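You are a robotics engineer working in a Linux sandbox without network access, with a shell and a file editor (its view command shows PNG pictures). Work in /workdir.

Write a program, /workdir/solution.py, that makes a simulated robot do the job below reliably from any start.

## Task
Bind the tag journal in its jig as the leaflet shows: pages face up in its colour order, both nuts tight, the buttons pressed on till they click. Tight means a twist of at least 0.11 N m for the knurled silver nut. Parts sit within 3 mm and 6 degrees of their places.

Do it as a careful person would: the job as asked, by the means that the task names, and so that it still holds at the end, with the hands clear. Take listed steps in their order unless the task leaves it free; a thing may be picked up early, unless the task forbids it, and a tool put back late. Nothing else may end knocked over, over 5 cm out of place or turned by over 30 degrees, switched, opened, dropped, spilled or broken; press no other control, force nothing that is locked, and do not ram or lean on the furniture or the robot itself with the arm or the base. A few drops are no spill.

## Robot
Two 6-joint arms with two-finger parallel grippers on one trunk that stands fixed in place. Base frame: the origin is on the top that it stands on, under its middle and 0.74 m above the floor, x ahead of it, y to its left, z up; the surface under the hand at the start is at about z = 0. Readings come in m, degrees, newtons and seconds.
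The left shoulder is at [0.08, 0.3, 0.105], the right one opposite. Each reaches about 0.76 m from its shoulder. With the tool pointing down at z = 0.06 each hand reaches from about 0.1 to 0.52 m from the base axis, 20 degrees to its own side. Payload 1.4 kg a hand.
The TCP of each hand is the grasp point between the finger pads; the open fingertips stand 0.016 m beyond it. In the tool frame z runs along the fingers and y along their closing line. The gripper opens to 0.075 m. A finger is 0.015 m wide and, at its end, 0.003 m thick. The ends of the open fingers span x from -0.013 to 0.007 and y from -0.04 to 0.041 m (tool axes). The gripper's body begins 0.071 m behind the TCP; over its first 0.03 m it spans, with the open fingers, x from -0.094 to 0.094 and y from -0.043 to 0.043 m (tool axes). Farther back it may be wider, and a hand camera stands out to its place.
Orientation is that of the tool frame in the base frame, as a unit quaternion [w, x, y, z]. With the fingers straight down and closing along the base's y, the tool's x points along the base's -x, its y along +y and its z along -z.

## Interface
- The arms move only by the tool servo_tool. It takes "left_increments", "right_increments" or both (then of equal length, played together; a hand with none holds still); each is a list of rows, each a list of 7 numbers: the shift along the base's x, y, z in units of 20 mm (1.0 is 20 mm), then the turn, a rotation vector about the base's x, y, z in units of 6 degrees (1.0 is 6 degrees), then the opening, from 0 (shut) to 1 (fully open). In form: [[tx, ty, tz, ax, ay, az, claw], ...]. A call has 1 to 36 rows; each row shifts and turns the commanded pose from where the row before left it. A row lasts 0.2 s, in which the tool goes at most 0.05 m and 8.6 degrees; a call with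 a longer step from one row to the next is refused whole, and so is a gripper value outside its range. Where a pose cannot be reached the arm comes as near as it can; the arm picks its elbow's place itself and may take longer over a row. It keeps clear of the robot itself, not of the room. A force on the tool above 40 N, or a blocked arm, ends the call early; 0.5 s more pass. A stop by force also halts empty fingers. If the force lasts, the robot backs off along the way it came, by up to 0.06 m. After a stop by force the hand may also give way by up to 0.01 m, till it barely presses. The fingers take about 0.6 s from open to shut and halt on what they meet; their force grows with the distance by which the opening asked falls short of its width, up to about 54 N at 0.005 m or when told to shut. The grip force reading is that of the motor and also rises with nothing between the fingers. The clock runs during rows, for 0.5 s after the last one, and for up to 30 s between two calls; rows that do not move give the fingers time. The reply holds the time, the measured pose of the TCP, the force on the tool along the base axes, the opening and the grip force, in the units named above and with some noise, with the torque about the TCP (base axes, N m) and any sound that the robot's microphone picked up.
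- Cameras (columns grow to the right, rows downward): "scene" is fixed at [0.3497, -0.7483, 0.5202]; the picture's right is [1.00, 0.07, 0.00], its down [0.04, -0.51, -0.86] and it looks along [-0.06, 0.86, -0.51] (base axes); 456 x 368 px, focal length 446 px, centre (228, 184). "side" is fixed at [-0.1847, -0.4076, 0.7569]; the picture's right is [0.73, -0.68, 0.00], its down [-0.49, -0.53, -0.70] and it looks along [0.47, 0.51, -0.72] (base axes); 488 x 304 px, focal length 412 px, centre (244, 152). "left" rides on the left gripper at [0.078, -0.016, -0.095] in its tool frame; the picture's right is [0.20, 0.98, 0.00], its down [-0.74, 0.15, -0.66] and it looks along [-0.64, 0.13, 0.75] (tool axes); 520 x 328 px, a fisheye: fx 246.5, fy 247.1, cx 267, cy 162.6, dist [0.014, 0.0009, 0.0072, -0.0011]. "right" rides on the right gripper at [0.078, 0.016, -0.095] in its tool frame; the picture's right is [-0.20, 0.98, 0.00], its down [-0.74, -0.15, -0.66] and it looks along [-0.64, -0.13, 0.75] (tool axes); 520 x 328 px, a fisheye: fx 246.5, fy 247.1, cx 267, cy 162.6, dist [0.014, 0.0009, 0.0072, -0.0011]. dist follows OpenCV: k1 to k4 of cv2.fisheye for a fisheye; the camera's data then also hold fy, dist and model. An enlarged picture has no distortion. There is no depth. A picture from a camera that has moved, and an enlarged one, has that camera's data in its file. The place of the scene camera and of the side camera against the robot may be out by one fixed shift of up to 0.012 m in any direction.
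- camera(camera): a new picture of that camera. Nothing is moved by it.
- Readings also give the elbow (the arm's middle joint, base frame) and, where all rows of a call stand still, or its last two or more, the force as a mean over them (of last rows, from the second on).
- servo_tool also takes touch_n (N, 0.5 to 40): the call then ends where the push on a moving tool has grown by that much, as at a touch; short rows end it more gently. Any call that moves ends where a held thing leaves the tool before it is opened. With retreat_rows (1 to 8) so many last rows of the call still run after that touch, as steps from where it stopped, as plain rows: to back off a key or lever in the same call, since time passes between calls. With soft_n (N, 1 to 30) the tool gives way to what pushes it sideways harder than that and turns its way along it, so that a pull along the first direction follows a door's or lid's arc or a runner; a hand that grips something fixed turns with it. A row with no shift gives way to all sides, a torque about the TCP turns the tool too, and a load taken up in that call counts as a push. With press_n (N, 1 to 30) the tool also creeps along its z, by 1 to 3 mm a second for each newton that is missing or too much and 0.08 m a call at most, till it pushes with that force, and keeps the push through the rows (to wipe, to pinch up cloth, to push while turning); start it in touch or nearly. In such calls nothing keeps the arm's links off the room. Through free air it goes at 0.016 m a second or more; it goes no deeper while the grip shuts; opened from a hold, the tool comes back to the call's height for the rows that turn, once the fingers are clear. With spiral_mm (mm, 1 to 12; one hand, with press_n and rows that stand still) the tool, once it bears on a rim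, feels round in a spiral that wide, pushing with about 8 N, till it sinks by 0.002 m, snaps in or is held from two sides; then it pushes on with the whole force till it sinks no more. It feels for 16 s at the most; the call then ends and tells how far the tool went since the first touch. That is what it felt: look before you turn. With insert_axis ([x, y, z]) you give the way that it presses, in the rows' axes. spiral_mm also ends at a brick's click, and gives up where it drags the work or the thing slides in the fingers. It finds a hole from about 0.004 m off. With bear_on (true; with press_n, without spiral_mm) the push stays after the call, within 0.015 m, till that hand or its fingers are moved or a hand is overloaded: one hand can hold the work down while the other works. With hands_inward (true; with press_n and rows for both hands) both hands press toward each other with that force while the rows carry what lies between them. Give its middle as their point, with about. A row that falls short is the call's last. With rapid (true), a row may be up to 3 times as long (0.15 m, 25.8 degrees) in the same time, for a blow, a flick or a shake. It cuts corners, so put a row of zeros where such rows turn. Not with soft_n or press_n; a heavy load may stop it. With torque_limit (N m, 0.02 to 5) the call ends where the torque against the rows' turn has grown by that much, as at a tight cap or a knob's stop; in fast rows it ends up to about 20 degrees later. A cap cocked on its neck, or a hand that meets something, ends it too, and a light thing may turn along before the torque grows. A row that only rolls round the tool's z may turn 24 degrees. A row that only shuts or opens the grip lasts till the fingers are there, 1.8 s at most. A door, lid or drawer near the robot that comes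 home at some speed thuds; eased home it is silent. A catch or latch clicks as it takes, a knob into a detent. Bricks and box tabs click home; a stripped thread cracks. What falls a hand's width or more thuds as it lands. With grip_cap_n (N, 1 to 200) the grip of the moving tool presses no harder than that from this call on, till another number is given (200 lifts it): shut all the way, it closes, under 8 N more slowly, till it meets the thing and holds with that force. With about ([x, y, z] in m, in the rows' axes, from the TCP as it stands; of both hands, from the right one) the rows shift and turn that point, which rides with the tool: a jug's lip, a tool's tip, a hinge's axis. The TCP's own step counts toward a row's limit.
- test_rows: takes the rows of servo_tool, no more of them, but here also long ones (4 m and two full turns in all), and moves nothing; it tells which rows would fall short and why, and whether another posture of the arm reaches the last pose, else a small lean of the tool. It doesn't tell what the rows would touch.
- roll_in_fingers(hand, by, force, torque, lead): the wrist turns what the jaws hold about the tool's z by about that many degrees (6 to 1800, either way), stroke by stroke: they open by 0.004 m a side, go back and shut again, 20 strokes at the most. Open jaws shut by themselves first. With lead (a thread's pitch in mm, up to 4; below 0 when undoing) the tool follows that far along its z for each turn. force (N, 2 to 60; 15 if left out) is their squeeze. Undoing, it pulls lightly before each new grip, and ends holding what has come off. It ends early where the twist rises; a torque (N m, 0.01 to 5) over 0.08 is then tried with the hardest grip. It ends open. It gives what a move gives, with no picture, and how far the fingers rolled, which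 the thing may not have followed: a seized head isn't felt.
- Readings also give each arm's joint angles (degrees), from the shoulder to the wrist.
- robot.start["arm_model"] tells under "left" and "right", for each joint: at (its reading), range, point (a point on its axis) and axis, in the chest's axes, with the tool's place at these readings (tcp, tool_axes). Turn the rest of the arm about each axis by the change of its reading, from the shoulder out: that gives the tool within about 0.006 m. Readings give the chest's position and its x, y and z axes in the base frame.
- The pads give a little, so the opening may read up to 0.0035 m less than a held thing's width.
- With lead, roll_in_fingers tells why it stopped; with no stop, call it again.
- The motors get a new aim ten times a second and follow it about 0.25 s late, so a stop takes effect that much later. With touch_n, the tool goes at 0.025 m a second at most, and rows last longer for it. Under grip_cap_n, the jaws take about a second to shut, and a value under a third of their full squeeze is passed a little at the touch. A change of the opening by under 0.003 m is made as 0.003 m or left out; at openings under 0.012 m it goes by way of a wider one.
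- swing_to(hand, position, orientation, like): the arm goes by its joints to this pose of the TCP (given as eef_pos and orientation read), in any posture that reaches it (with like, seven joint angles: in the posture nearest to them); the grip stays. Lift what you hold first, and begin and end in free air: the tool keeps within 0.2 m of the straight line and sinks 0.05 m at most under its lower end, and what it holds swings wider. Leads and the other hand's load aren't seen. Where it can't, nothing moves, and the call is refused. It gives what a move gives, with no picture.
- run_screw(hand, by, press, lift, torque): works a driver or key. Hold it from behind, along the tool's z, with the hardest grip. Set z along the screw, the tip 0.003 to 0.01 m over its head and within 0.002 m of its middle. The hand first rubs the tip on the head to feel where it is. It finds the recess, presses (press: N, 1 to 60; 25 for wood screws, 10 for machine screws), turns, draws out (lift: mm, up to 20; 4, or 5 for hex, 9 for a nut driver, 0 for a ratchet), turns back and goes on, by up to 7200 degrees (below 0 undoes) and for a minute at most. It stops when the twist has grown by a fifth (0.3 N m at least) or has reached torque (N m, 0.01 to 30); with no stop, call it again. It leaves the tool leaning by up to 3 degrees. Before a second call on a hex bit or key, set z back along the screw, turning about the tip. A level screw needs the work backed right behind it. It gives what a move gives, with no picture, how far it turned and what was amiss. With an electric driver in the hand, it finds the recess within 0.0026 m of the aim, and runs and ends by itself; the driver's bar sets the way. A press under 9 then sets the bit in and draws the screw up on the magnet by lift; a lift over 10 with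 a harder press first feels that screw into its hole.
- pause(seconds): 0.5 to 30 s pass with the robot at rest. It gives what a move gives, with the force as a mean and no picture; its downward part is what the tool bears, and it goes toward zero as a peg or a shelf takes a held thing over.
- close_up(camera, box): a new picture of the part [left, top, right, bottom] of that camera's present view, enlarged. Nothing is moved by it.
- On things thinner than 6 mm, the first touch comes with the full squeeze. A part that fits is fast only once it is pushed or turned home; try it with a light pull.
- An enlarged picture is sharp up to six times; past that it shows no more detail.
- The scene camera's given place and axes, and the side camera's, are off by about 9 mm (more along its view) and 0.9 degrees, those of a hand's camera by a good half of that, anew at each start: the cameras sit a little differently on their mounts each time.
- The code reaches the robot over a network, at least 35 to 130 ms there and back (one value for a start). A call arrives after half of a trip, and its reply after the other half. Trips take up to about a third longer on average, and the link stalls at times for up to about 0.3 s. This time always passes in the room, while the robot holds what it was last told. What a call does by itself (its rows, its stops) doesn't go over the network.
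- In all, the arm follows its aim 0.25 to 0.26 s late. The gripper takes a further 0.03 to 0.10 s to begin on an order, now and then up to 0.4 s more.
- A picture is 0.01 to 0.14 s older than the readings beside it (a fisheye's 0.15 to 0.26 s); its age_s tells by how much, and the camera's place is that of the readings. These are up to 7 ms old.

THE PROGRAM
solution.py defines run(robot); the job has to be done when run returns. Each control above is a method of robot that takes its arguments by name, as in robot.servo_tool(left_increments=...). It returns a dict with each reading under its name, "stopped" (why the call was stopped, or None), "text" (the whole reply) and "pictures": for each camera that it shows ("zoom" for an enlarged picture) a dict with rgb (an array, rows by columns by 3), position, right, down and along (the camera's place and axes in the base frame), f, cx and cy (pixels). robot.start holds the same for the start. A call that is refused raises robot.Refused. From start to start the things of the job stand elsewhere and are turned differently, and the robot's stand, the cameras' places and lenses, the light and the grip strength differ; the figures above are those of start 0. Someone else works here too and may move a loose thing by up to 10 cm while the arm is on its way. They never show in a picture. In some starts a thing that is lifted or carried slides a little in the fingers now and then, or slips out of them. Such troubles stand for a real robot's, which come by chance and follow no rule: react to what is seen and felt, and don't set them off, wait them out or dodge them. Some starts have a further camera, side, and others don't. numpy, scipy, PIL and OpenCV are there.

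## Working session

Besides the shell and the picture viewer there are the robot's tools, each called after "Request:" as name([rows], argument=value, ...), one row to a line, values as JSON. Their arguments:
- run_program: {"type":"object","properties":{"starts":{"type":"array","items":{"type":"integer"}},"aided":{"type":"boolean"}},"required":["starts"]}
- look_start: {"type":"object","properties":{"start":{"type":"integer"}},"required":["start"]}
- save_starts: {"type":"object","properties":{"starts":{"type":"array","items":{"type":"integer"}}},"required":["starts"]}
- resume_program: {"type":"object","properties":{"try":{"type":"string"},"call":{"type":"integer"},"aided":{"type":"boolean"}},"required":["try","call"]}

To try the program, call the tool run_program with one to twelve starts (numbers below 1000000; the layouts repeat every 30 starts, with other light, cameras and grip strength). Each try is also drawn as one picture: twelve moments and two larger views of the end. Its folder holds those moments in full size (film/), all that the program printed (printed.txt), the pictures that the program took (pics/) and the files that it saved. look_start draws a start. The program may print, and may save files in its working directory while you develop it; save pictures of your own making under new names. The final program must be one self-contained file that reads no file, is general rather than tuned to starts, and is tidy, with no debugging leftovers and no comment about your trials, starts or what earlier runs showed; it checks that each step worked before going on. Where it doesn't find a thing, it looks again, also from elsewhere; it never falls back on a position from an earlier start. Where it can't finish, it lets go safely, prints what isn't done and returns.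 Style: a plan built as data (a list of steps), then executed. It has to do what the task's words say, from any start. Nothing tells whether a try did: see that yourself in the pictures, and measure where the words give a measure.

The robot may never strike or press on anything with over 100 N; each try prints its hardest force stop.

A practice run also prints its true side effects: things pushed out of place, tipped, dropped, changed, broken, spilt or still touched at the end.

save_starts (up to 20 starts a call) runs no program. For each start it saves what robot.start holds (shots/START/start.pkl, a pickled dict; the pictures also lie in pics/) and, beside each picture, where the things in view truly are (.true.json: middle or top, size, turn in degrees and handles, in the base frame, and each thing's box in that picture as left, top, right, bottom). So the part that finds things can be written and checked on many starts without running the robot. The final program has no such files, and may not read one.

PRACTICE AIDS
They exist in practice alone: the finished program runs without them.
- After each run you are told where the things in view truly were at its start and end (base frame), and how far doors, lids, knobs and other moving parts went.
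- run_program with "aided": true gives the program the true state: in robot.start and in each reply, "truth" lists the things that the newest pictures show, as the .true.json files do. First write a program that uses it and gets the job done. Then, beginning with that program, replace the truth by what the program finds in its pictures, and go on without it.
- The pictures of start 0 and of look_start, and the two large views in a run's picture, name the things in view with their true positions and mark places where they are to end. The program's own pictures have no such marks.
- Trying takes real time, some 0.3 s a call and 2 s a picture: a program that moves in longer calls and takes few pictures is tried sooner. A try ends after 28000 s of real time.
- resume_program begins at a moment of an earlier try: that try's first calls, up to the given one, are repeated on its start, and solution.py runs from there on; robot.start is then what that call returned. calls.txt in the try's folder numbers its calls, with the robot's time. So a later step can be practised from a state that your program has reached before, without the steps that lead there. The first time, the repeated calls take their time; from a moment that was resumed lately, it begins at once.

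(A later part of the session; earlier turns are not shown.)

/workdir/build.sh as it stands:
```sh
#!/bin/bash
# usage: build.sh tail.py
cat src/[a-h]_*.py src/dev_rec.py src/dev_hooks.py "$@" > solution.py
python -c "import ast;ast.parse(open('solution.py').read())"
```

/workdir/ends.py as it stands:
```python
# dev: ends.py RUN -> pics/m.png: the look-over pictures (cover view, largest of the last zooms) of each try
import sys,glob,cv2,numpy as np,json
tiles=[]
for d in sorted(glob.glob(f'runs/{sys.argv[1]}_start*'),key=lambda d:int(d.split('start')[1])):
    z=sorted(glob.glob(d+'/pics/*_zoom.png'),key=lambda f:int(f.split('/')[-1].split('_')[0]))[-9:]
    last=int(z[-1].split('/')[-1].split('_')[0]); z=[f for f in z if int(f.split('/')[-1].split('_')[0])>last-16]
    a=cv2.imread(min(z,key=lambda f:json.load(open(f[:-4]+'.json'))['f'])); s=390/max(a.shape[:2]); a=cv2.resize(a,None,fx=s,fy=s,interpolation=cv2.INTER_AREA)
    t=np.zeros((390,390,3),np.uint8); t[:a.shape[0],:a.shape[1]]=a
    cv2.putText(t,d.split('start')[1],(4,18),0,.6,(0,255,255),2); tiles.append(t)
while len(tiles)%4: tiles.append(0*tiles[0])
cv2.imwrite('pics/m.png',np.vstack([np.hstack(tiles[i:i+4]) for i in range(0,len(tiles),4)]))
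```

Request:
run_program(starts=[266,268,269,270,271,273,274,275,276,277,278,279])

```text
start 266: the program ran to its end; ended at 1485 s after 833 calls; force stops 0; side effects: none; picture: runs/045_start266/film.png
truly, at the start (base frame, m): black tag page middle [0.243, 0.345, 0.02], turned -90.0 degrees; brown spacer strip middle [0.233, 0.23, 0.019], turned -90.0 degrees; pink tag page middle [0.338, -0.145, 0.02], turned -90.0 degrees; brown spacer strip middle [0.233, 0.174, 0.019], turned -90.0 degrees; cream tag page middle [0.433, 0.195, 0.02], turned -90.0 degrees; brown spacer strip middle [0.233, 0.118, 0.019], turned -90.0 degrees; teal tag page middle [0.338, 0.345, 0.02], turned -90.0 degrees; brown spacer strip middle [0.233, 0.062, 0.019], turned -90.0 degrees; yellow tag page middle [0.338, 0.195, 0.02], turned -90.0 degrees; brown spacer strip middle [0.233, 0.006, 0.019], turned -90.0 degrees; purple tag page middle [0.433, 0.345, 0.02], turned -90.0 degrees; brown spacer strip middle [0.233, -0.05, 0.019], turned -90.0 degrees; red front cover middle [0.433, -0.145, 0.022], turned -90.0 degrees; brass binding bar middle [0.233, -0.13, 0.019], turned -90.0 degrees; knurled silver nut middle [0.214, -0.177, 0.015], turned 47.0 degrees; knurled silver nut middle [0.118, -0.038, 0.006], turned 144.0 degrees
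truly, at the end (base frame, m): black tag page middle [0.349, 0.03, 0.016], turned -90.0 degrees; brown spacer strip middle [0.349, 0.083, 0.017], turned -90.0 degrees; pink tag page middle [0.348, 0.03, 0.021], turned -90.0 degrees; brown spacer strip middle [0.348, 0.083, 0.022], turned -90.0 degrees; cream tag page middle [0.349, 0.03, 0.027], turned -90.0 degrees; brown spacer strip middle [0.349, 0.083, 0.027], turned -90.0 degrees; teal tag page middle [0.348, 0.03, 0.032], turned -90.0 degrees; brown spacer strip middle [0.348, 0.083, 0.033], turned -90.0 degrees; yellow tag page middle [0.349, 0.029, 0.037], turned -90.0 degrees; brown spacer strip middle [0.349, 0.082, 0.038], turned -90.0 degrees; purple tag page middle [0.349, 0.029, 0.043], turned -90.0 degrees; brown spacer strip middle [0.349, 0.083, 0.043], turned -90.0 degrees; red front cover middle [0.348, 0.03, 0.05], turned -90.0 degrees; brass binding bar middle [0.348, 0.084, 0.05], turned -90.0 degrees; knurled silver nut middle [0.367, 0.083, 0.057], turned -79.0 degrees; knurled silver nut middle [0.331, 0.083, 0.057], turned -176.0 degrees
The journal is bound.

start 268: the program ran to its end; ended at 1610 s after 830 calls; force stops 0; side effects: none; picture: runs/045_start268/film.png
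truly, at the start (base frame, m): black tag page middle [0.243, 0.095, 0.02], turned -90.0 degrees; brown spacer strip middle [0.233, -0.02, 0.019], turned -90.0 degrees; pink tag page middle [0.338, -0.395, 0.02], turned -90.0 degrees; brown spacer strip middle [0.233, -0.076, 0.019], turned -90.0 degrees; cream tag page middle [0.433, -0.055, 0.02], turned -90.0 degrees; brown spacer strip middle [0.233, -0.132, 0.019], turned -90.0 degrees; teal tag page middle [0.338, 0.095, 0.02], turned -90.0 degrees; brown spacer strip middle [0.233, -0.188, 0.019], turned -90.0 degrees; yellow tag page middle [0.338, -0.055, 0.02], turned -90.0 degrees; brown spacer strip middle [0.233, -0.244, 0.019], turned -90.0 degrees; purple tag page middle [0.433, 0.095, 0.02], turned -90.0 degrees; brown spacer strip middle [0.233, -0.3, 0.019], turned -90.0 degrees; red front cover middle [0.433, -0.395, 0.022], turned -90.0 degrees; brass binding bar middle [0.233, -0.38, 0.019], turned -90.0 degrees; knurled silver nut middle [0.282, -0.544, 0.015], turned 95.0 degrees; knurled silver nut middle [0.287, -0.302, 0.015], turned -14.0 degrees
truly, at the end (base frame, m): black tag page middle [0.348, -0.22, 0.016], turned -91.0 degrees; brown spacer strip middle [0.348, -0.167, 0.017], turned -91.0 degrees; pink tag page middle [0.348, -0.22, 0.021], turned -90.0 degrees; brown spacer strip middle [0.349, -0.167, 0.022], turned -90.0 degrees; cream tag page middle [0.348, -0.22, 0.027], turned -90.0 degrees; brown spacer strip middle [0.349, -0.167, 0.027], turned -90.0 degrees; teal tag page middle [0.348, -0.221, 0.032], turned -90.0 degrees; brown spacer strip middle [0.349, -0.167, 0.033], turned -90.0 degrees; yellow tag page middle [0.349, -0.221, 0.037], turned -90.0 degrees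; brown spacer strip middle [0.348, -0.167, 0.038], turned -90.0 degrees; purple tag page middle [0.348, -0.221, 0.043], turned -91.0 degrees; brown spacer strip middle [0.349, -0.167, 0.043], turned -91.0 degrees; red front cover middle [0.348, -0.22, 0.05], turned -91.0 degrees; brass binding bar middle [0.348, -0.166, 0.05], turned 89.0 degrees; knurled silver nut middle [0.367, -0.167, 0.057], turned -166.0 degrees; knurled silver nut middle [0.331, -0.166, 0.057], turned 43.0 degrees
The journal is bound.

start 269: the program ran to its end; ended at 1611 s after 841 calls; force stops 0; side effects: none; picture: runs/045_start269/film.png
truly, at the start (base frame, m): black tag page middle [0.243, 0.295, 0.02], turned -90.0 degrees; brown spacer strip middle [0.233, 0.18, 0.019], turned -90.0 degrees; pink tag page middle [0.338, -0.195, 0.02], turned -90.0 degrees; brown spacer strip middle [0.233, 0.124, 0.019], turned -90.0 degrees; cream tag page middle [0.433, 0.145, 0.02], turned -90.0 degrees; brown spacer strip middle [0.233, 0.068, 0.019], turned -90.0 degrees; teal tag page middle [0.338, 0.295, 0.02], turned -90.0 degrees; brown spacer strip middle [0.233, 0.012, 0.019], turned -90.0 degrees; yellow tag page middle [0.338, 0.145, 0.02], turned -90.0 degrees; brown spacer strip middle [0.233, -0.044, 0.019], turned -90.0 degrees; purple tag page middle [0.433, 0.295, 0.02], turned -90.0 degrees; brown spacer strip middle [0.233, -0.1, 0.019], turned -90.0 degrees; red front cover middle [0.433, -0.195, 0.022], turned -90.0 degrees; brass binding bar middle [0.233, -0.18, 0.019], turned -90.0 degrees; knurled silver nut middle [0.272, -0.143, 0.015], turned 46.0 degrees; knurled silver nut middle [0.108, -0.116, 0.006], turned 53.0 degrees
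truly, at the end (base frame, m): black tag page middle [0.348, -0.02, 0.016], turned -90.0 degrees; brown spacer strip middle [0.349, 0.034, 0.017], turned -90.0 degrees; pink tag page middle [0.348, -0.021, 0.021], turned -90.0 degrees; brown spacer strip middle [0.349, 0.033, 0.022], turned -90.0 degrees; cream tag page middle [0.348, -0.021, 0.027], turned -90.0 degrees; brown spacer strip middle [0.349, 0.033, 0.027], turned -90.0 degrees; teal tag page middle [0.348, -0.021, 0.032], turned -90.0 degrees; brown spacer strip middle [0.348, 0.032, 0.033], turned -90.0 degrees; yellow tag page middle [0.348, -0.021, 0.037], turned -90.0 degrees; brown spacer strip middle [0.348, 0.032, 0.038], turned -90.0 degrees; purple tag page middle [0.348, -0.021, 0.043], turned -91.0 degrees; brown spacer strip middle [0.349, 0.033, 0.043], turned -91.0 degrees; red front cover middle [0.348, -0.02, 0.05], turned -90.0 degrees; brass binding bar middle [0.348, 0.034, 0.05], turned -91.0 degrees; knurled silver nut middle [0.367, 0.033, 0.057], turned -109.0 degrees; knurled silver nut middle [0.331, 0.033, 0.057], turned -142.0 degrees
The journal is bound.

start 270: the program ran to its end; ended at 1645 s after 892 calls; force stops 0; side effects: none; picture: runs/045_start270/film.png
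truly, at the start (base frame, m): black tag page middle [0.243, 0.295, 0.02], turned -90.0 degrees; brown spacer strip middle [0.233, 0.18, 0.019], turned -90.0 degrees; pink tag page middle [0.338, -0.195, 0.02], turned -90.0 degrees; brown spacer strip middle [0.233, 0.124, 0.019], turned -90.0 degrees; cream tag page middle [0.433, 0.145, 0.02], turned -90.0 degrees; brown spacer strip middle [0.233, 0.068, 0.019], turned -90.0 degrees; teal tag page middle [0.338, 0.295, 0.02], turned -90.0 degrees; brown spacer strip middle [0.233, 0.012, 0.019], turned -90.0 degrees; yellow tag page middle [0.338, 0.145, 0.02], turned -90.0 degrees; brown spacer strip middle [0.233, -0.044, 0.019], turned -90.0 degrees; purple tag page middle [0.433, 0.295, 0.02], turned -90.0 degrees; brown spacer strip middle [0.233, -0.1, 0.019], turned -90.0 degrees; red front cover middle [0.433, -0.195, 0.022], turned -90.0 degrees; brass binding bar middle [0.233, -0.18, 0.019], turned -90.0 degrees; knurled silver nut middle [0.11, 0.001, 0.006], turned 85.0 degrees; knurled silver nut middle [0.065, -0.1, 0.006], turned 15.0 degrees
truly, at the end (base frame, m): black tag page middle [0.348, -0.019, 0.016], turned -91.0 degrees; brown spacer strip middle [0.349, 0.034, 0.017], turned -90.0 degrees; pink tag page middle [0.348, -0.02, 0.021], turned -91.0 degrees; brown spacer strip middle [0.349, 0.033, 0.022], turned -91.0 degrees; cream tag page middle [0.349, -0.021, 0.027], turned -91.0 degrees; brown spacer strip middle [0.349, 0.033, 0.027], turned -90.0 degrees; teal tag page middle [0.348, -0.02, 0.032], turned -90.0 degrees; brown spacer strip middle [0.349, 0.033, 0.033], turned -91.0 degrees; yellow tag page middle [0.349, -0.021, 0.037], turned -91.0 degrees; brown spacer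 strip middle [0.349, 0.033, 0.038], turned -91.0 degrees; purple tag page middle [0.349, -0.02, 0.043], turned -90.0 degrees; brown spacer strip middle [0.349, 0.033, 0.043], turned -90.0 degrees; red front cover middle [0.348, -0.019, 0.05], turned -91.0 degrees; brass binding bar middle [0.348, 0.034, 0.05], turned -91.0 degrees; knurled silver nut middle [0.331, 0.034, 0.058], turned -142.0 degrees; knurled silver nut middle [0.367, 0.033, 0.057], turned -56.0 degrees
thread the brass bar on the posts: the brass bar slipped out of the fingers
The journal is bound.

start 271: the program ran to its end; ended at 1714 s after 897 calls; force stops 0; side effects: none; picture: runs/045_start271/film.png
truly, at the start (base frame, m): black tag page middle [0.243, 0.095, 0.02], turned -90.0 degrees; brown spacer strip middle [0.233, -0.02, 0.019], turned -90.0 degrees; pink tag page middle [0.338, -0.395, 0.02], turned -90.0 degrees; brown spacer strip middle [0.233, -0.076, 0.019], turned -90.0 degrees; cream tag page middle [0.433, -0.055, 0.02], turned -90.0 degrees; brown spacer strip middle [0.233, -0.132, 0.019], turned -90.0 degrees; teal tag page middle [0.338, 0.095, 0.02], turned -90.0 degrees; brown spacer strip middle [0.233, -0.188, 0.019], turned -90.0 degrees; yellow tag page middle [0.338, -0.055, 0.02], turned -90.0 degrees; brown spacer strip middle [0.233, -0.244, 0.019], turned -90.0 degrees; purple tag page middle [0.433, 0.095, 0.02], turned -90.0 degrees; brown spacer strip middle [0.233, -0.3, 0.019], turned -90.0 degrees; red front cover middle [0.433, -0.395, 0.022], turned -90.0 degrees; brass binding bar middle [0.233, -0.38, 0.019], turned -90.0 degrees; knurled silver nut middle [0.254, -0.571, 0.015], turned -171.0 degrees; knurled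 silver nut middle [0.177, -0.56, 0.007], turned -93.0 degrees
truly, at the end (base frame, m): black tag page middle [0.348, -0.22, 0.016], turned -91.0 degrees; brown spacer strip middle [0.348, -0.166, 0.017], turned -91.0 degrees; pink tag page middle [0.348, -0.22, 0.021], turned -90.0 degrees; brown spacer strip middle [0.348, -0.167, 0.022], turned -91.0 degrees; cream tag page middle [0.348, -0.22, 0.027], turned -91.0 degrees; brown spacer strip middle [0.348, -0.166, 0.027], turned -91.0 degrees; teal tag page middle [0.347, -0.221, 0.032], turned -91.0 degrees; brown spacer strip middle [0.349, -0.167, 0.033], turned -91.0 degrees; yellow tag page middle [0.348, -0.221, 0.037], turned -90.0 degrees; brown spacer strip middle [0.348, -0.167, 0.038], turned -90.0 degrees; purple tag page middle [0.349, -0.221, 0.043], turned -90.0 degrees; brown spacer strip middle [0.348, -0.167, 0.043], turned -91.0 degrees; red front cover middle [0.348, -0.219, 0.05], turned -91.0 degrees; brass binding bar middle [0.348, -0.166, 0.05], turned 89.0 degrees; knurled silver nut middle [0.366, -0.167, 0.057], turned -68.0 degrees; knurled silver nut middle [0.33, -0.166, 0.057], turned 99.0 degrees
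The journal is bound.

start 273: the program ran to its end; ended at 1640 s after 859 calls; force stops 0; side effects: none; picture: runs/045_start273/film.png
truly, at the start (base frame, m): black tag page middle [0.243, 0.195, 0.02], turned -90.0 degrees; brown spacer strip middle [0.233, 0.08, 0.019], turned -90.0 degrees; pink tag page middle [0.338, -0.295, 0.02], turned -90.0 degrees; brown spacer strip middle [0.233, 0.024, 0.019], turned -90.0 degrees; cream tag page middle [0.433, 0.045, 0.02], turned -90.0 degrees; brown spacer strip middle [0.233, -0.032, 0.019], turned -90.0 degrees; teal tag page middle [0.338, 0.195, 0.02], turned -90.0 degrees; brown spacer strip middle [0.233, -0.088, 0.019], turned -90.0 degrees; yellow tag page middle [0.338, 0.045, 0.02], turned -90.0 degrees; brown spacer strip middle [0.233, -0.144, 0.019], turned -90.0 degrees; purple tag page middle [0.433, 0.195, 0.02], turned -90.0 degrees; brown spacer strip middle [0.233, -0.2, 0.019], turned -90.0 degrees; red front cover middle [0.433, -0.295, 0.022], turned -90.0 degrees; brass binding bar middle [0.233, -0.28, 0.019], turned -90.0 degrees; knurled silver nut middle [0.165, -0.077, 0.006], turned 3.0 degrees; large cream button middle [0.419, -0.514, 0.014], turned -36.0 degrees
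truly, at the end (base frame, m): black tag page middle [0.348, -0.12, 0.016], turned -91.0 degrees; brown spacer strip middle [0.349, -0.067, 0.017], turned -91.0 degrees; pink tag page middle [0.348, -0.121, 0.021], turned -91.0 degrees; brown spacer strip middle [0.348, -0.067, 0.022], turned -90.0 degrees; cream tag page middle [0.348, -0.121, 0.027], turned -90.0 degrees; brown spacer strip middle [0.348, -0.067, 0.027], turned -92.0 degrees; teal tag page middle [0.346, -0.12, 0.032], turned -92.0 degrees; brown spacer strip middle [0.348, -0.067, 0.033], turned -91.0 degrees; yellow tag page middle [0.347, -0.121, 0.037], turned -91.0 degrees; brown spacer strip middle [0.348, -0.067, 0.038], turned -90.0 degrees; purple tag page middle [0.347, -0.121, 0.043], turned -91.0 degrees; brown spacer strip middle [0.348, -0.067, 0.043], turned -91.0 degrees; red front cover middle [0.347, -0.12, 0.05], turned -91.0 degrees; brass binding bar middle [0.348, -0.066, 0.05], turned -90.0 degrees; knurled silver nut middle [0.331, -0.066, 0.057], turned 176.0 degrees; knurled silver nut middle [0.367, -0.067, 0.057], turned 158.0 degrees
The journal is bound.

start 274: the program ran to its end; ended at 1701 s after 912 calls; force stops 0; side effects: none; picture: runs/045_start274/film.png
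truly, at the start (base frame, m): black tag page middle [0.243, 0.295, 0.02], turned -90.0 degrees; brown spacer strip middle [0.233, 0.18, 0.019], turned -90.0 degrees; pink tag page middle [0.338, -0.195, 0.02], turned -90.0 degrees; brown spacer strip middle [0.233, 0.124, 0.019], turned -90.0 degrees; cream tag page middle [0.433, 0.145, 0.02], turned -90.0 degrees; brown spacer strip middle [0.233, 0.068, 0.019], turned -90.0 degrees; teal tag page middle [0.338, 0.295, 0.02], turned -90.0 degrees; brown spacer strip middle [0.233, 0.012, 0.019], turned -90.0 degrees; yellow tag page middle [0.338, 0.145, 0.02], turned -90.0 degrees; brown spacer strip middle [0.233, -0.044, 0.019], turned -90.0 degrees; purple tag page middle [0.433, 0.295, 0.02], turned -90.0 degrees; brown spacer strip middle [0.233, -0.1, 0.019], turned -90.0 degrees; red front cover middle [0.433, -0.195, 0.022], turned -90.0 degrees; knurled silver nut middle [0.284, -0.422, 0.007], turned 174.0 degrees; knurled silver nut middle [0.219, -0.362, 0.015], turned 78.0 degrees; large cream button middle [0.426, -0.316, 0.014], turned 147.0 degrees
truly, at the end (base frame, m): black tag page middle [0.349, -0.02, 0.016], turned -90.0 degrees; brown spacer strip middle [0.349, 0.034, 0.017], turned -90.0 degrees; pink tag page middle [0.349, -0.02, 0.021], turned -90.0 degrees; brown spacer strip middle [0.349, 0.033, 0.022], turned -90.0 degrees; cream tag page middle [0.349, -0.021, 0.027], turned -90.0 degrees; brown spacer strip middle [0.349, 0.033, 0.027], turned -91.0 degrees; teal tag page middle [0.349, -0.02, 0.032], turned -90.0 degrees; brown spacer strip middle [0.349, 0.033, 0.033], turned -91.0 degrees; yellow tag page middle [0.349, -0.021, 0.037], turned -90.0 degrees; brown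 spacer strip middle [0.349, 0.033, 0.038], turned -91.0 degrees; purple tag page middle [0.348, -0.021, 0.043], turned -91.0 degrees; brown spacer strip middle [0.348, 0.033, 0.043], turned -91.0 degrees; red front cover middle [0.348, -0.019, 0.05], turned -91.0 degrees; brass binding bar middle [0.348, 0.034, 0.05], turned -91.0 degrees; knurled silver nut middle [0.367, 0.033, 0.057], turned -35.0 degrees; knurled silver nut middle [0.331, 0.034, 0.057], turned -61.0 degrees
thread the yellow page on the posts: the yellow page slipped out of the fingers
The journal is bound.

start 275: the program ran to its end; ended at 1579 s after 855 calls; force stops 0; side effects: none; picture: runs/045_start275/film.png
truly, at the start (base frame, m): black tag page middle [0.243, 0.295, 0.02], turned -90.0 degrees; brown spacer strip middle [0.233, 0.18, 0.019], turned -90.0 degrees; pink tag page middle [0.338, -0.195, 0.02], turned -90.0 degrees; brown spacer strip middle [0.233, 0.124, 0.019], turned -90.0 degrees; cream tag page middle [0.433, 0.145, 0.02], turned -90.0 degrees; brown spacer strip middle [0.233, 0.068, 0.019], turned -90.0 degrees; teal tag page middle [0.338, 0.295, 0.02], turned -90.0 degrees; brown spacer strip middle [0.233, 0.012, 0.019], turned -90.0 degrees; yellow tag page middle [0.338, 0.145, 0.02], turned -90.0 degrees; brown spacer strip middle [0.233, -0.044, 0.019], turned -90.0 degrees; purple tag page middle [0.433, 0.295, 0.02], turned -90.0 degrees; brown spacer strip middle [0.233, -0.1, 0.019], turned -90.0 degrees; red front cover middle [0.433, -0.195, 0.022], turned -90.0 degrees; brass binding bar middle [0.233, -0.18, 0.019], turned -90.0 degrees; knurled silver nut middle [0.194, -0.262, 0.015], turned -115.0 degrees;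 knurled silver nut middle [0.267, -0.135, 0.015], turned 16.0 degrees
truly, at the end (base frame, m): black tag page middle [0.348, -0.02, 0.016], turned -90.0 degrees; brown spacer strip middle [0.348, 0.033, 0.017], turned -89.0 degrees; pink tag page middle [0.348, -0.02, 0.021], turned -91.0 degrees; brown spacer strip middle [0.349, 0.033, 0.022], turned -90.0 degrees; cream tag page middle [0.349, -0.021, 0.027], turned -90.0 degrees; brown spacer strip middle [0.348, 0.033, 0.027], turned -91.0 degrees; teal tag page middle [0.349, -0.02, 0.032], turned -91.0 degrees; brown spacer strip middle [0.349, 0.033, 0.033], turned -90.0 degrees; yellow tag page middle [0.349, -0.021, 0.037], turned -90.0 degrees; brown spacer strip middle [0.349, 0.033, 0.038], turned -90.0 degrees; purple tag page middle [0.349, -0.021, 0.043], turned -91.0 degrees; brown spacer strip middle [0.349, 0.033, 0.043], turned -90.0 degrees; red front cover middle [0.348, -0.02, 0.05], turned -91.0 degrees; brass binding bar middle [0.348, 0.034, 0.05], turned -91.0 degrees; knurled silver nut middle [0.367, 0.033, 0.057], turned -103.0 degrees; knurled silver nut middle [0.331, 0.034, 0.057], turned -130.0 degrees
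The journal is bound.

start 276: the program ran to its end; ended at 1743 s after 902 calls; force stops 0; side effects: none; picture: runs/045_start276/film.png
truly, at the start (base frame, m): black tag page middle [0.243, 0.295, 0.02], turned -90.0 degrees; brown spacer strip middle [0.233, 0.18, 0.019], turned -90.0 degrees; pink tag page middle [0.338, -0.195, 0.02], turned -90.0 degrees; brown spacer strip middle [0.233, 0.124, 0.019], turned -90.0 degrees; cream tag page middle [0.433, 0.145, 0.02], turned -90.0 degrees; brown spacer strip middle [0.233, 0.068, 0.019], turned -90.0 degrees; teal tag page middle [0.338, 0.295, 0.02], turned -90.0 degrees; brown spacer strip middle [0.233, 0.012, 0.019], turned -90.0 degrees; yellow tag page middle [0.338, 0.145, 0.02], turned -90.0 degrees; brown spacer strip middle [0.233, -0.044, 0.019], turned -90.0 degrees; purple tag page middle [0.433, 0.295, 0.02], turned -90.0 degrees; brown spacer strip middle [0.233, -0.1, 0.019], turned -90.0 degrees; red front cover middle [0.433, -0.195, 0.022], turned -90.0 degrees; brass binding bar middle [0.233, -0.18, 0.019], turned -90.0 degrees; knurled silver nut middle [0.156, 0.065, 0.006], turned 22.0 degrees; knurled silver nut middle [0.286, -0.251, 0.015], turned -96.0 degrees
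truly, at the end (base frame, m): black tag page middle [0.349, -0.02, 0.016], turned -90.0 degrees; brown spacer strip middle [0.348, 0.034, 0.017], turned -90.0 degrees; pink tag page middle [0.349, -0.02, 0.021], turned -90.0 degrees; brown spacer strip middle [0.349, 0.033, 0.022], turned -90.0 degrees; cream tag page middle [0.349, -0.021, 0.027], turned -90.0 degrees; brown spacer strip middle [0.349, 0.033, 0.027], turned -90.0 degrees; teal tag page middle [0.349, -0.021, 0.032], turned -90.0 degrees; brown spacer strip middle [0.349, 0.032, 0.033], turned -91.0 degrees; yellow tag page middle [0.348, -0.021, 0.037], turned -91.0 degrees; brown spacer strip middle [0.349, 0.032, 0.038], turned -91.0 degrees; purple tag page middle [0.348, -0.021, 0.043], turned -91.0 degrees; brown spacer strip middle [0.349, 0.032, 0.043], turned -90.0 degrees; red front cover middle [0.348, -0.02, 0.05], turned -91.0 degrees; brass binding bar middle [0.348, 0.034, 0.05], turned -91.0 degrees; knurled silver nut middle [0.331, 0.033, 0.057], turned 44.0 degrees; knurled silver nut middle [0.367, 0.033, 0.057], turned 127.0 degrees
The journal is bound.

start 277: the program ran to its end; ended at 1746 s after 919 calls; force stops 0; side effects: none; picture: runs/045_start277/film.png
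truly, at the start (base frame, m): black tag page middle [0.243, 0.395, 0.02], turned -90.0 degrees; brown spacer strip middle [0.233, 0.28, 0.019], turned -90.0 degrees; pink tag page middle [0.338, -0.095, 0.02], turned -90.0 degrees; brown spacer strip middle [0.233, 0.224, 0.019], turned -90.0 degrees; cream tag page middle [0.433, 0.245, 0.02], turned -90.0 degrees; brown spacer strip middle [0.233, 0.168, 0.019], turned -90.0 degrees; teal tag page middle [0.338, 0.395, 0.02], turned -90.0 degrees; brown spacer strip middle [0.233, 0.112, 0.019], turned -90.0 degrees; yellow tag page middle [0.338, 0.245, 0.02], turned -90.0 degrees; brown spacer strip middle [0.233, 0.056, 0.019], turned -90.0 degrees; purple tag page middle [0.433, 0.395, 0.02], turned -90.0 degrees; brown spacer strip middle [0.233, 0.0, 0.019], turned -90.0 degrees; red front cover middle [0.433, -0.095, 0.022], turned -90.0 degrees; brass binding bar middle [0.233, -0.08, 0.019], turned -90.0 degrees; knurled silver nut middle [0.12, 0.095, 0.006], turned -107.0 degrees; knurled silver nut middle [0.173, -0.16, 0.006], turned 83.0 degrees
truly, at the end (base frame, m): black tag page middle [0.348, 0.08, 0.016], turned -90.0 degrees; brown spacer strip middle [0.349, 0.133, 0.017], turned -90.0 degrees; pink tag page middle [0.349, 0.079, 0.021], turned -90.0 degrees; brown spacer strip middle [0.349, 0.133, 0.022], turned -90.0 degrees; cream tag page middle [0.349, 0.079, 0.027], turned -90.0 degrees; brown spacer strip middle [0.348, 0.133, 0.027], turned -91.0 degrees; teal tag page middle [0.348, 0.08, 0.032], turned -90.0 degrees; brown spacer strip middle [0.348, 0.133, 0.033], turned -90.0 degrees; yellow tag page middle [0.348, 0.079, 0.037], turned -91.0 degrees; brown spacer strip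 middle [0.349, 0.133, 0.038], turned -90.0 degrees; purple tag page middle [0.348, 0.079, 0.043], turned -91.0 degrees; brown spacer strip middle [0.348, 0.133, 0.043], turned -91.0 degrees; red front cover middle [0.348, 0.08, 0.05], turned -91.0 degrees; brass binding bar middle [0.348, 0.134, 0.05], turned -91.0 degrees; knurled silver nut middle [0.331, 0.133, 0.057], turned -36.0 degrees; knurled silver nut middle [0.367, 0.133, 0.057], turned 174.0 degrees
The journal is bound.

start 278: the program ran to its end; ended at 1737 s after 902 calls; force stops 0; side effects: none; picture: runs/045_start278/film.png
truly, at the start (base frame, m): black tag page middle [0.243, 0.295, 0.02], turned -90.0 degrees; brown spacer strip middle [0.233, 0.18, 0.019], turned -90.0 degrees; pink tag page middle [0.338, -0.195, 0.02], turned -90.0 degrees; brown spacer strip middle [0.233, 0.124, 0.019], turned -90.0 degrees; cream tag page middle [0.433, 0.145, 0.02], turned -90.0 degrees; brown spacer strip middle [0.233, 0.068, 0.019], turned -90.0 degrees; teal tag page middle [0.338, 0.295, 0.02], turned -90.0 degrees; brown spacer strip middle [0.233, 0.012, 0.019], turned -90.0 degrees; yellow tag page middle [0.338, 0.145, 0.02], turned -90.0 degrees; brown spacer strip middle [0.233, -0.044, 0.019], turned -90.0 degrees; purple tag page middle [0.433, 0.295, 0.02], turned -90.0 degrees; brown spacer strip middle [0.233, -0.1, 0.019], turned -90.0 degrees; red front cover middle [0.433, -0.195, 0.022], turned -90.0 degrees; brass binding bar middle [0.233, -0.18, 0.019], turned -90.0 degrees; knurled silver nut middle [0.286, -0.125, 0.015], turned -175.0 degrees; knurled silver nut middle [0.218, -0.368, 0.015], turned 150.0 degrees
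truly, at the end (base frame, m): black tag page middle [0.349, -0.021, 0.016], turned -90.0 degrees; brown spacer strip middle [0.349, 0.033, 0.017], turned -90.0 degrees; pink tag page middle [0.348, -0.021, 0.021], turned -90.0 degrees; brown spacer strip middle [0.348, 0.033, 0.022], turned -90.0 degrees; cream tag page middle [0.349, -0.021, 0.027], turned -90.0 degrees; brown spacer strip middle [0.349, 0.033, 0.027], turned -90.0 degrees; teal tag page middle [0.349, -0.021, 0.032], turned -90.0 degrees; brown spacer strip middle [0.348, 0.032, 0.033], turned -90.0 degrees; yellow tag page middle [0.349, -0.021, 0.037], turned -90.0 degrees; brown spacer strip middle [0.349, 0.032, 0.038], turned -90.0 degrees; purple tag page middle [0.348, -0.021, 0.043], turned -91.0 degrees; brown spacer strip middle [0.349, 0.033, 0.043], turned -90.0 degrees; red front cover middle [0.347, -0.02, 0.05], turned -91.0 degrees; brass binding bar middle [0.348, 0.034, 0.05], turned -91.0 degrees; knurled silver nut middle [0.331, 0.033, 0.057], turned 38.0 degrees; knurled silver nut middle [0.367, 0.033, 0.057], turned 84.0 degrees
The journal is bound.

start 279: the program ran to its end; ended at 1675 s after 942 calls; force stops 0; side effects: none; picture: runs/045_start279/film.png
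truly, at the start (base frame, m): black tag page middle [0.243, 0.395, 0.02], turned -90.0 degrees; brown spacer strip middle [0.233, 0.28, 0.019], turned -90.0 degrees; pink tag page middle [0.338, -0.095, 0.02], turned -90.0 degrees; brown spacer strip middle [0.233, 0.224, 0.019], turned -90.0 degrees; cream tag page middle [0.433, 0.245, 0.02], turned -90.0 degrees; brown spacer strip middle [0.233, 0.168, 0.019], turned -90.0 degrees; teal tag page middle [0.338, 0.395, 0.02], turned -90.0 degrees; brown spacer strip middle [0.233, 0.112, 0.019], turned -90.0 degrees; yellow tag page middle [0.338, 0.245, 0.02], turned -90.0 degrees; brown spacer strip middle [0.233, 0.056, 0.019], turned -90.0 degrees; purple tag page middle [0.433, 0.395, 0.02], turned -90.0 degrees; brown spacer strip middle [0.233, 0.0, 0.019], turned -90.0 degrees; red front cover middle [0.433, -0.095, 0.022], turned -90.0 degrees; brass binding bar middle [0.233, -0.08, 0.019], turned -90.0 degrees; knurled silver nut middle [0.148, 0.034, 0.006], turned -101.0 degrees; knurled silver nut middle [0.299, -0.267, 0.015], turned -180.0 degrees
truly, at the end (base frame, m): black tag page middle [0.349, 0.079, 0.016], turned -90.0 degrees; brown spacer strip middle [0.349, 0.133, 0.017], turned -90.0 degrees; pink tag page middle [0.348, 0.079, 0.021], turned -90.0 degrees; brown spacer strip middle [0.349, 0.134, 0.022], turned -90.0 degrees; cream tag page middle [0.349, 0.08, 0.027], turned -90.0 degrees; brown spacer strip middle [0.349, 0.133, 0.027], turned -90.0 degrees; teal tag page middle [0.349, 0.079, 0.032], turned -89.0 degrees; brown spacer strip middle [0.348, 0.133, 0.033], turned -89.0 degrees; yellow tag page middle [0.348, 0.079, 0.037], turned -90.0 degrees; brown spacer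 strip middle [0.349, 0.133, 0.038], turned -90.0 degrees; purple tag page middle [0.349, 0.08, 0.043], turned -90.0 degrees; brown spacer strip middle [0.349, 0.133, 0.043], turned -90.0 degrees; red front cover middle [0.349, 0.081, 0.05], turned -90.0 degrees; brass binding bar middle [0.348, 0.134, 0.05], turned -90.0 degrees; knurled silver nut middle [0.331, 0.133, 0.057], turned -18.0 degrees; knurled silver nut middle [0.367, 0.133, 0.057], turned -177.0 degrees
The journal is bound.
```

```bash
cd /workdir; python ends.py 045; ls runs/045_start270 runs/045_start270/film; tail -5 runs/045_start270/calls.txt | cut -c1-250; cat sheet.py
```

```text
runs/045_start270:
calls.txt
film
film.png
pics
printed.txt
solution.py

runs/045_start270/film:
00_0s.png
01_58s.png
02_125s.png
03_197s.png
04_279s.png
05_387s.png
06_594s.png
07_815s.png
08_1072s.png
09_1254s.png
10_1465s.png
11_1645s.png
888 1633.1 s close_up
889 1635.1 s servo_tool
890 1637.1 s servo_tool
891 1638.7 s servo_tool
892 1645.5 s servo_tool
# dev: sheet.py RUNDIR lo hi -> pics/m.png (pictures of a clean run)
import sys,glob,cv2,numpy as np
fs=sorted(glob.glob(sys.argv[1]+'/pics/*.png'),key=lambda f:int(f.split('/')[-1].split('_')[0]))
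fs=[f for f in fs if int(sys.argv[2])<=int(f.split('/')[-1].split('_')[0])<=int(sys.argv[3])]
S=int(sys.argv[4]) if len(sys.argv)>4 else 260; n=1560//S; tiles=[]
for f in fs:
    a=cv2.imread(f); s=S/max(a.shape[:2]); a=cv2.resize(a,None,fx=s,fy=s,interpolation=cv2.INTER_AREA)
    t=np.zeros((S,S,3),np.uint8); t[:a.shape[0],:a.shape[1]]=a; cv2.putText(t,f.split('/')[-1][:-4],(4,16),0,.5,(0,255,255),1); tiles.append(t)
while len(tiles)%n: tiles.append(0*tiles[0])
cv2.imwrite('pics/m.png',np.vstack([np.hstack(tiles[i:i+n]) for i in range(0,len(tiles),n)]))
```

View /workdir/pics/m.png

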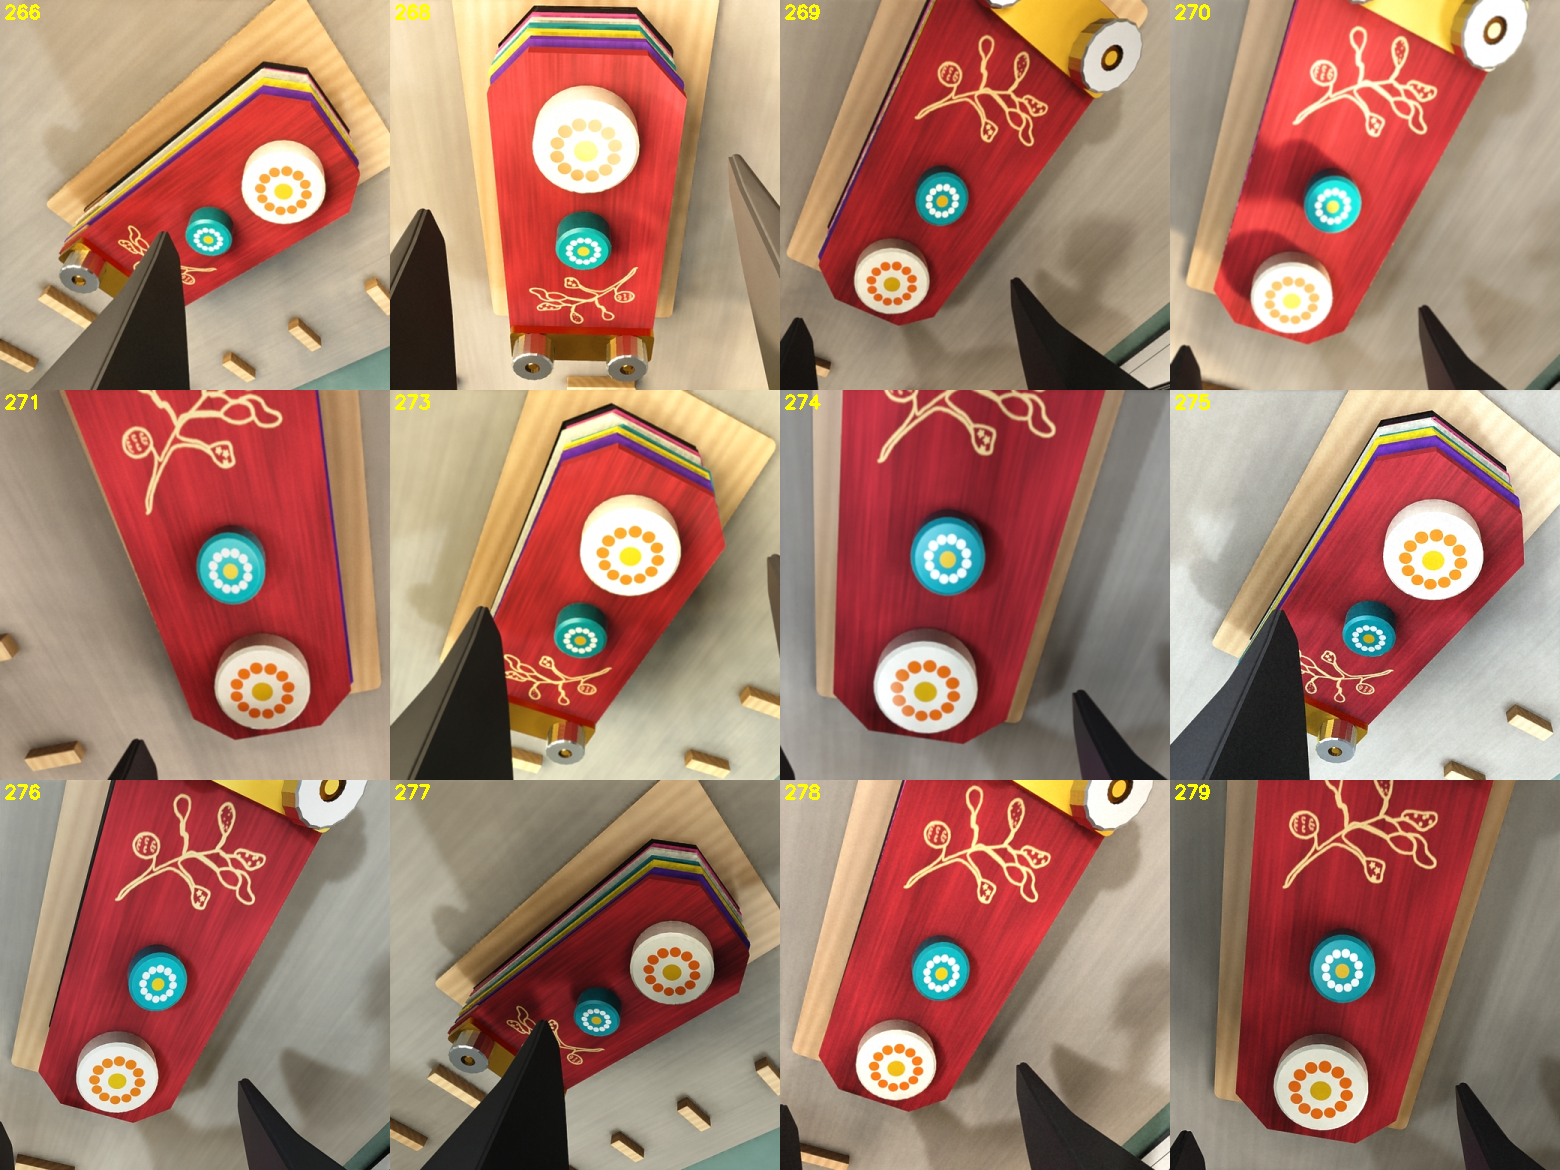

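View /workdir/runs/045_start274/film.png

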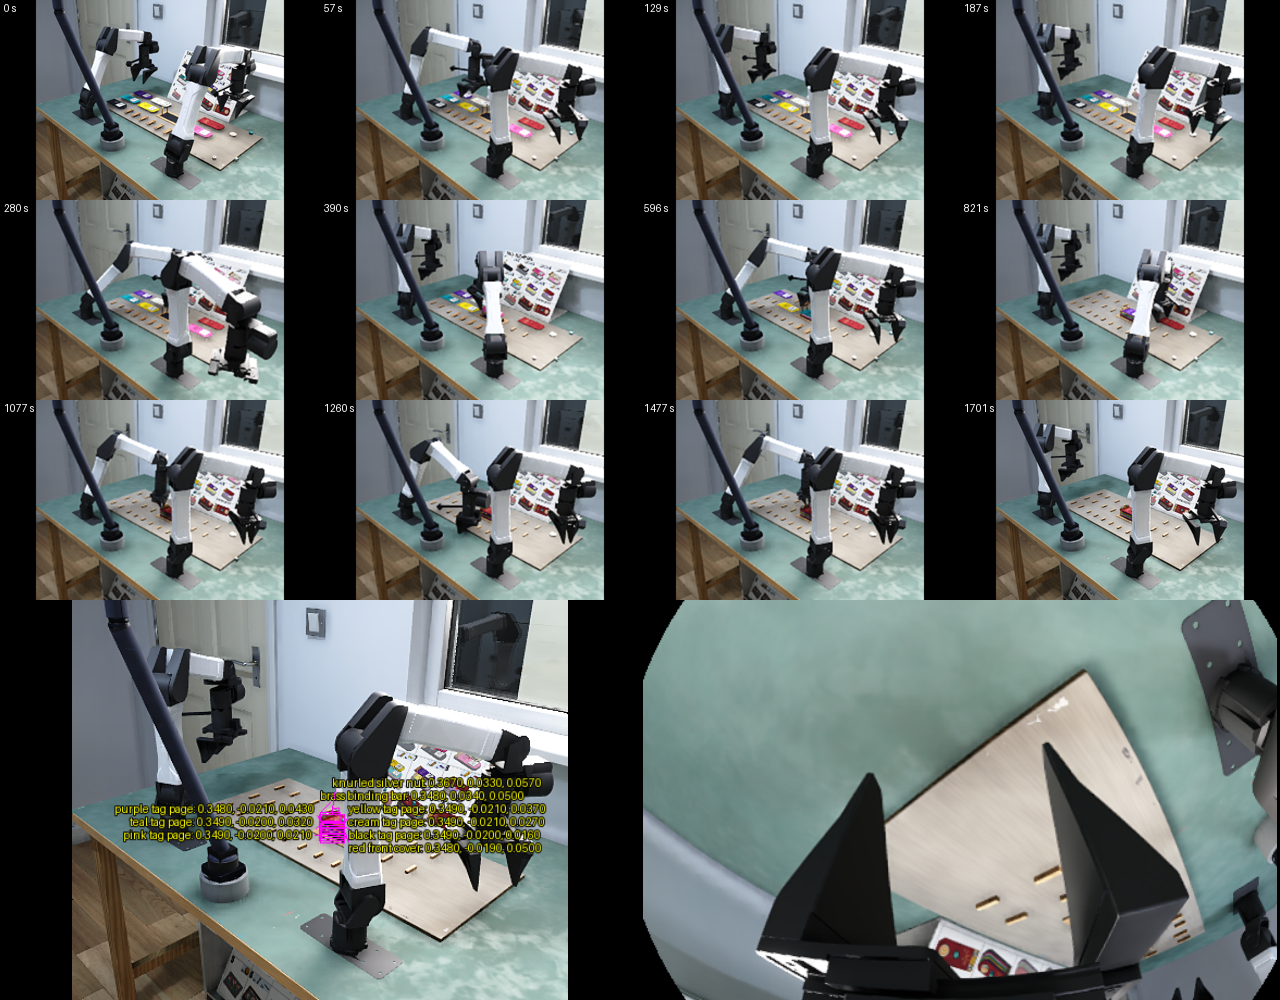

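```bash
cd /workdir && ./build.sh
```

```text
(no output)
```

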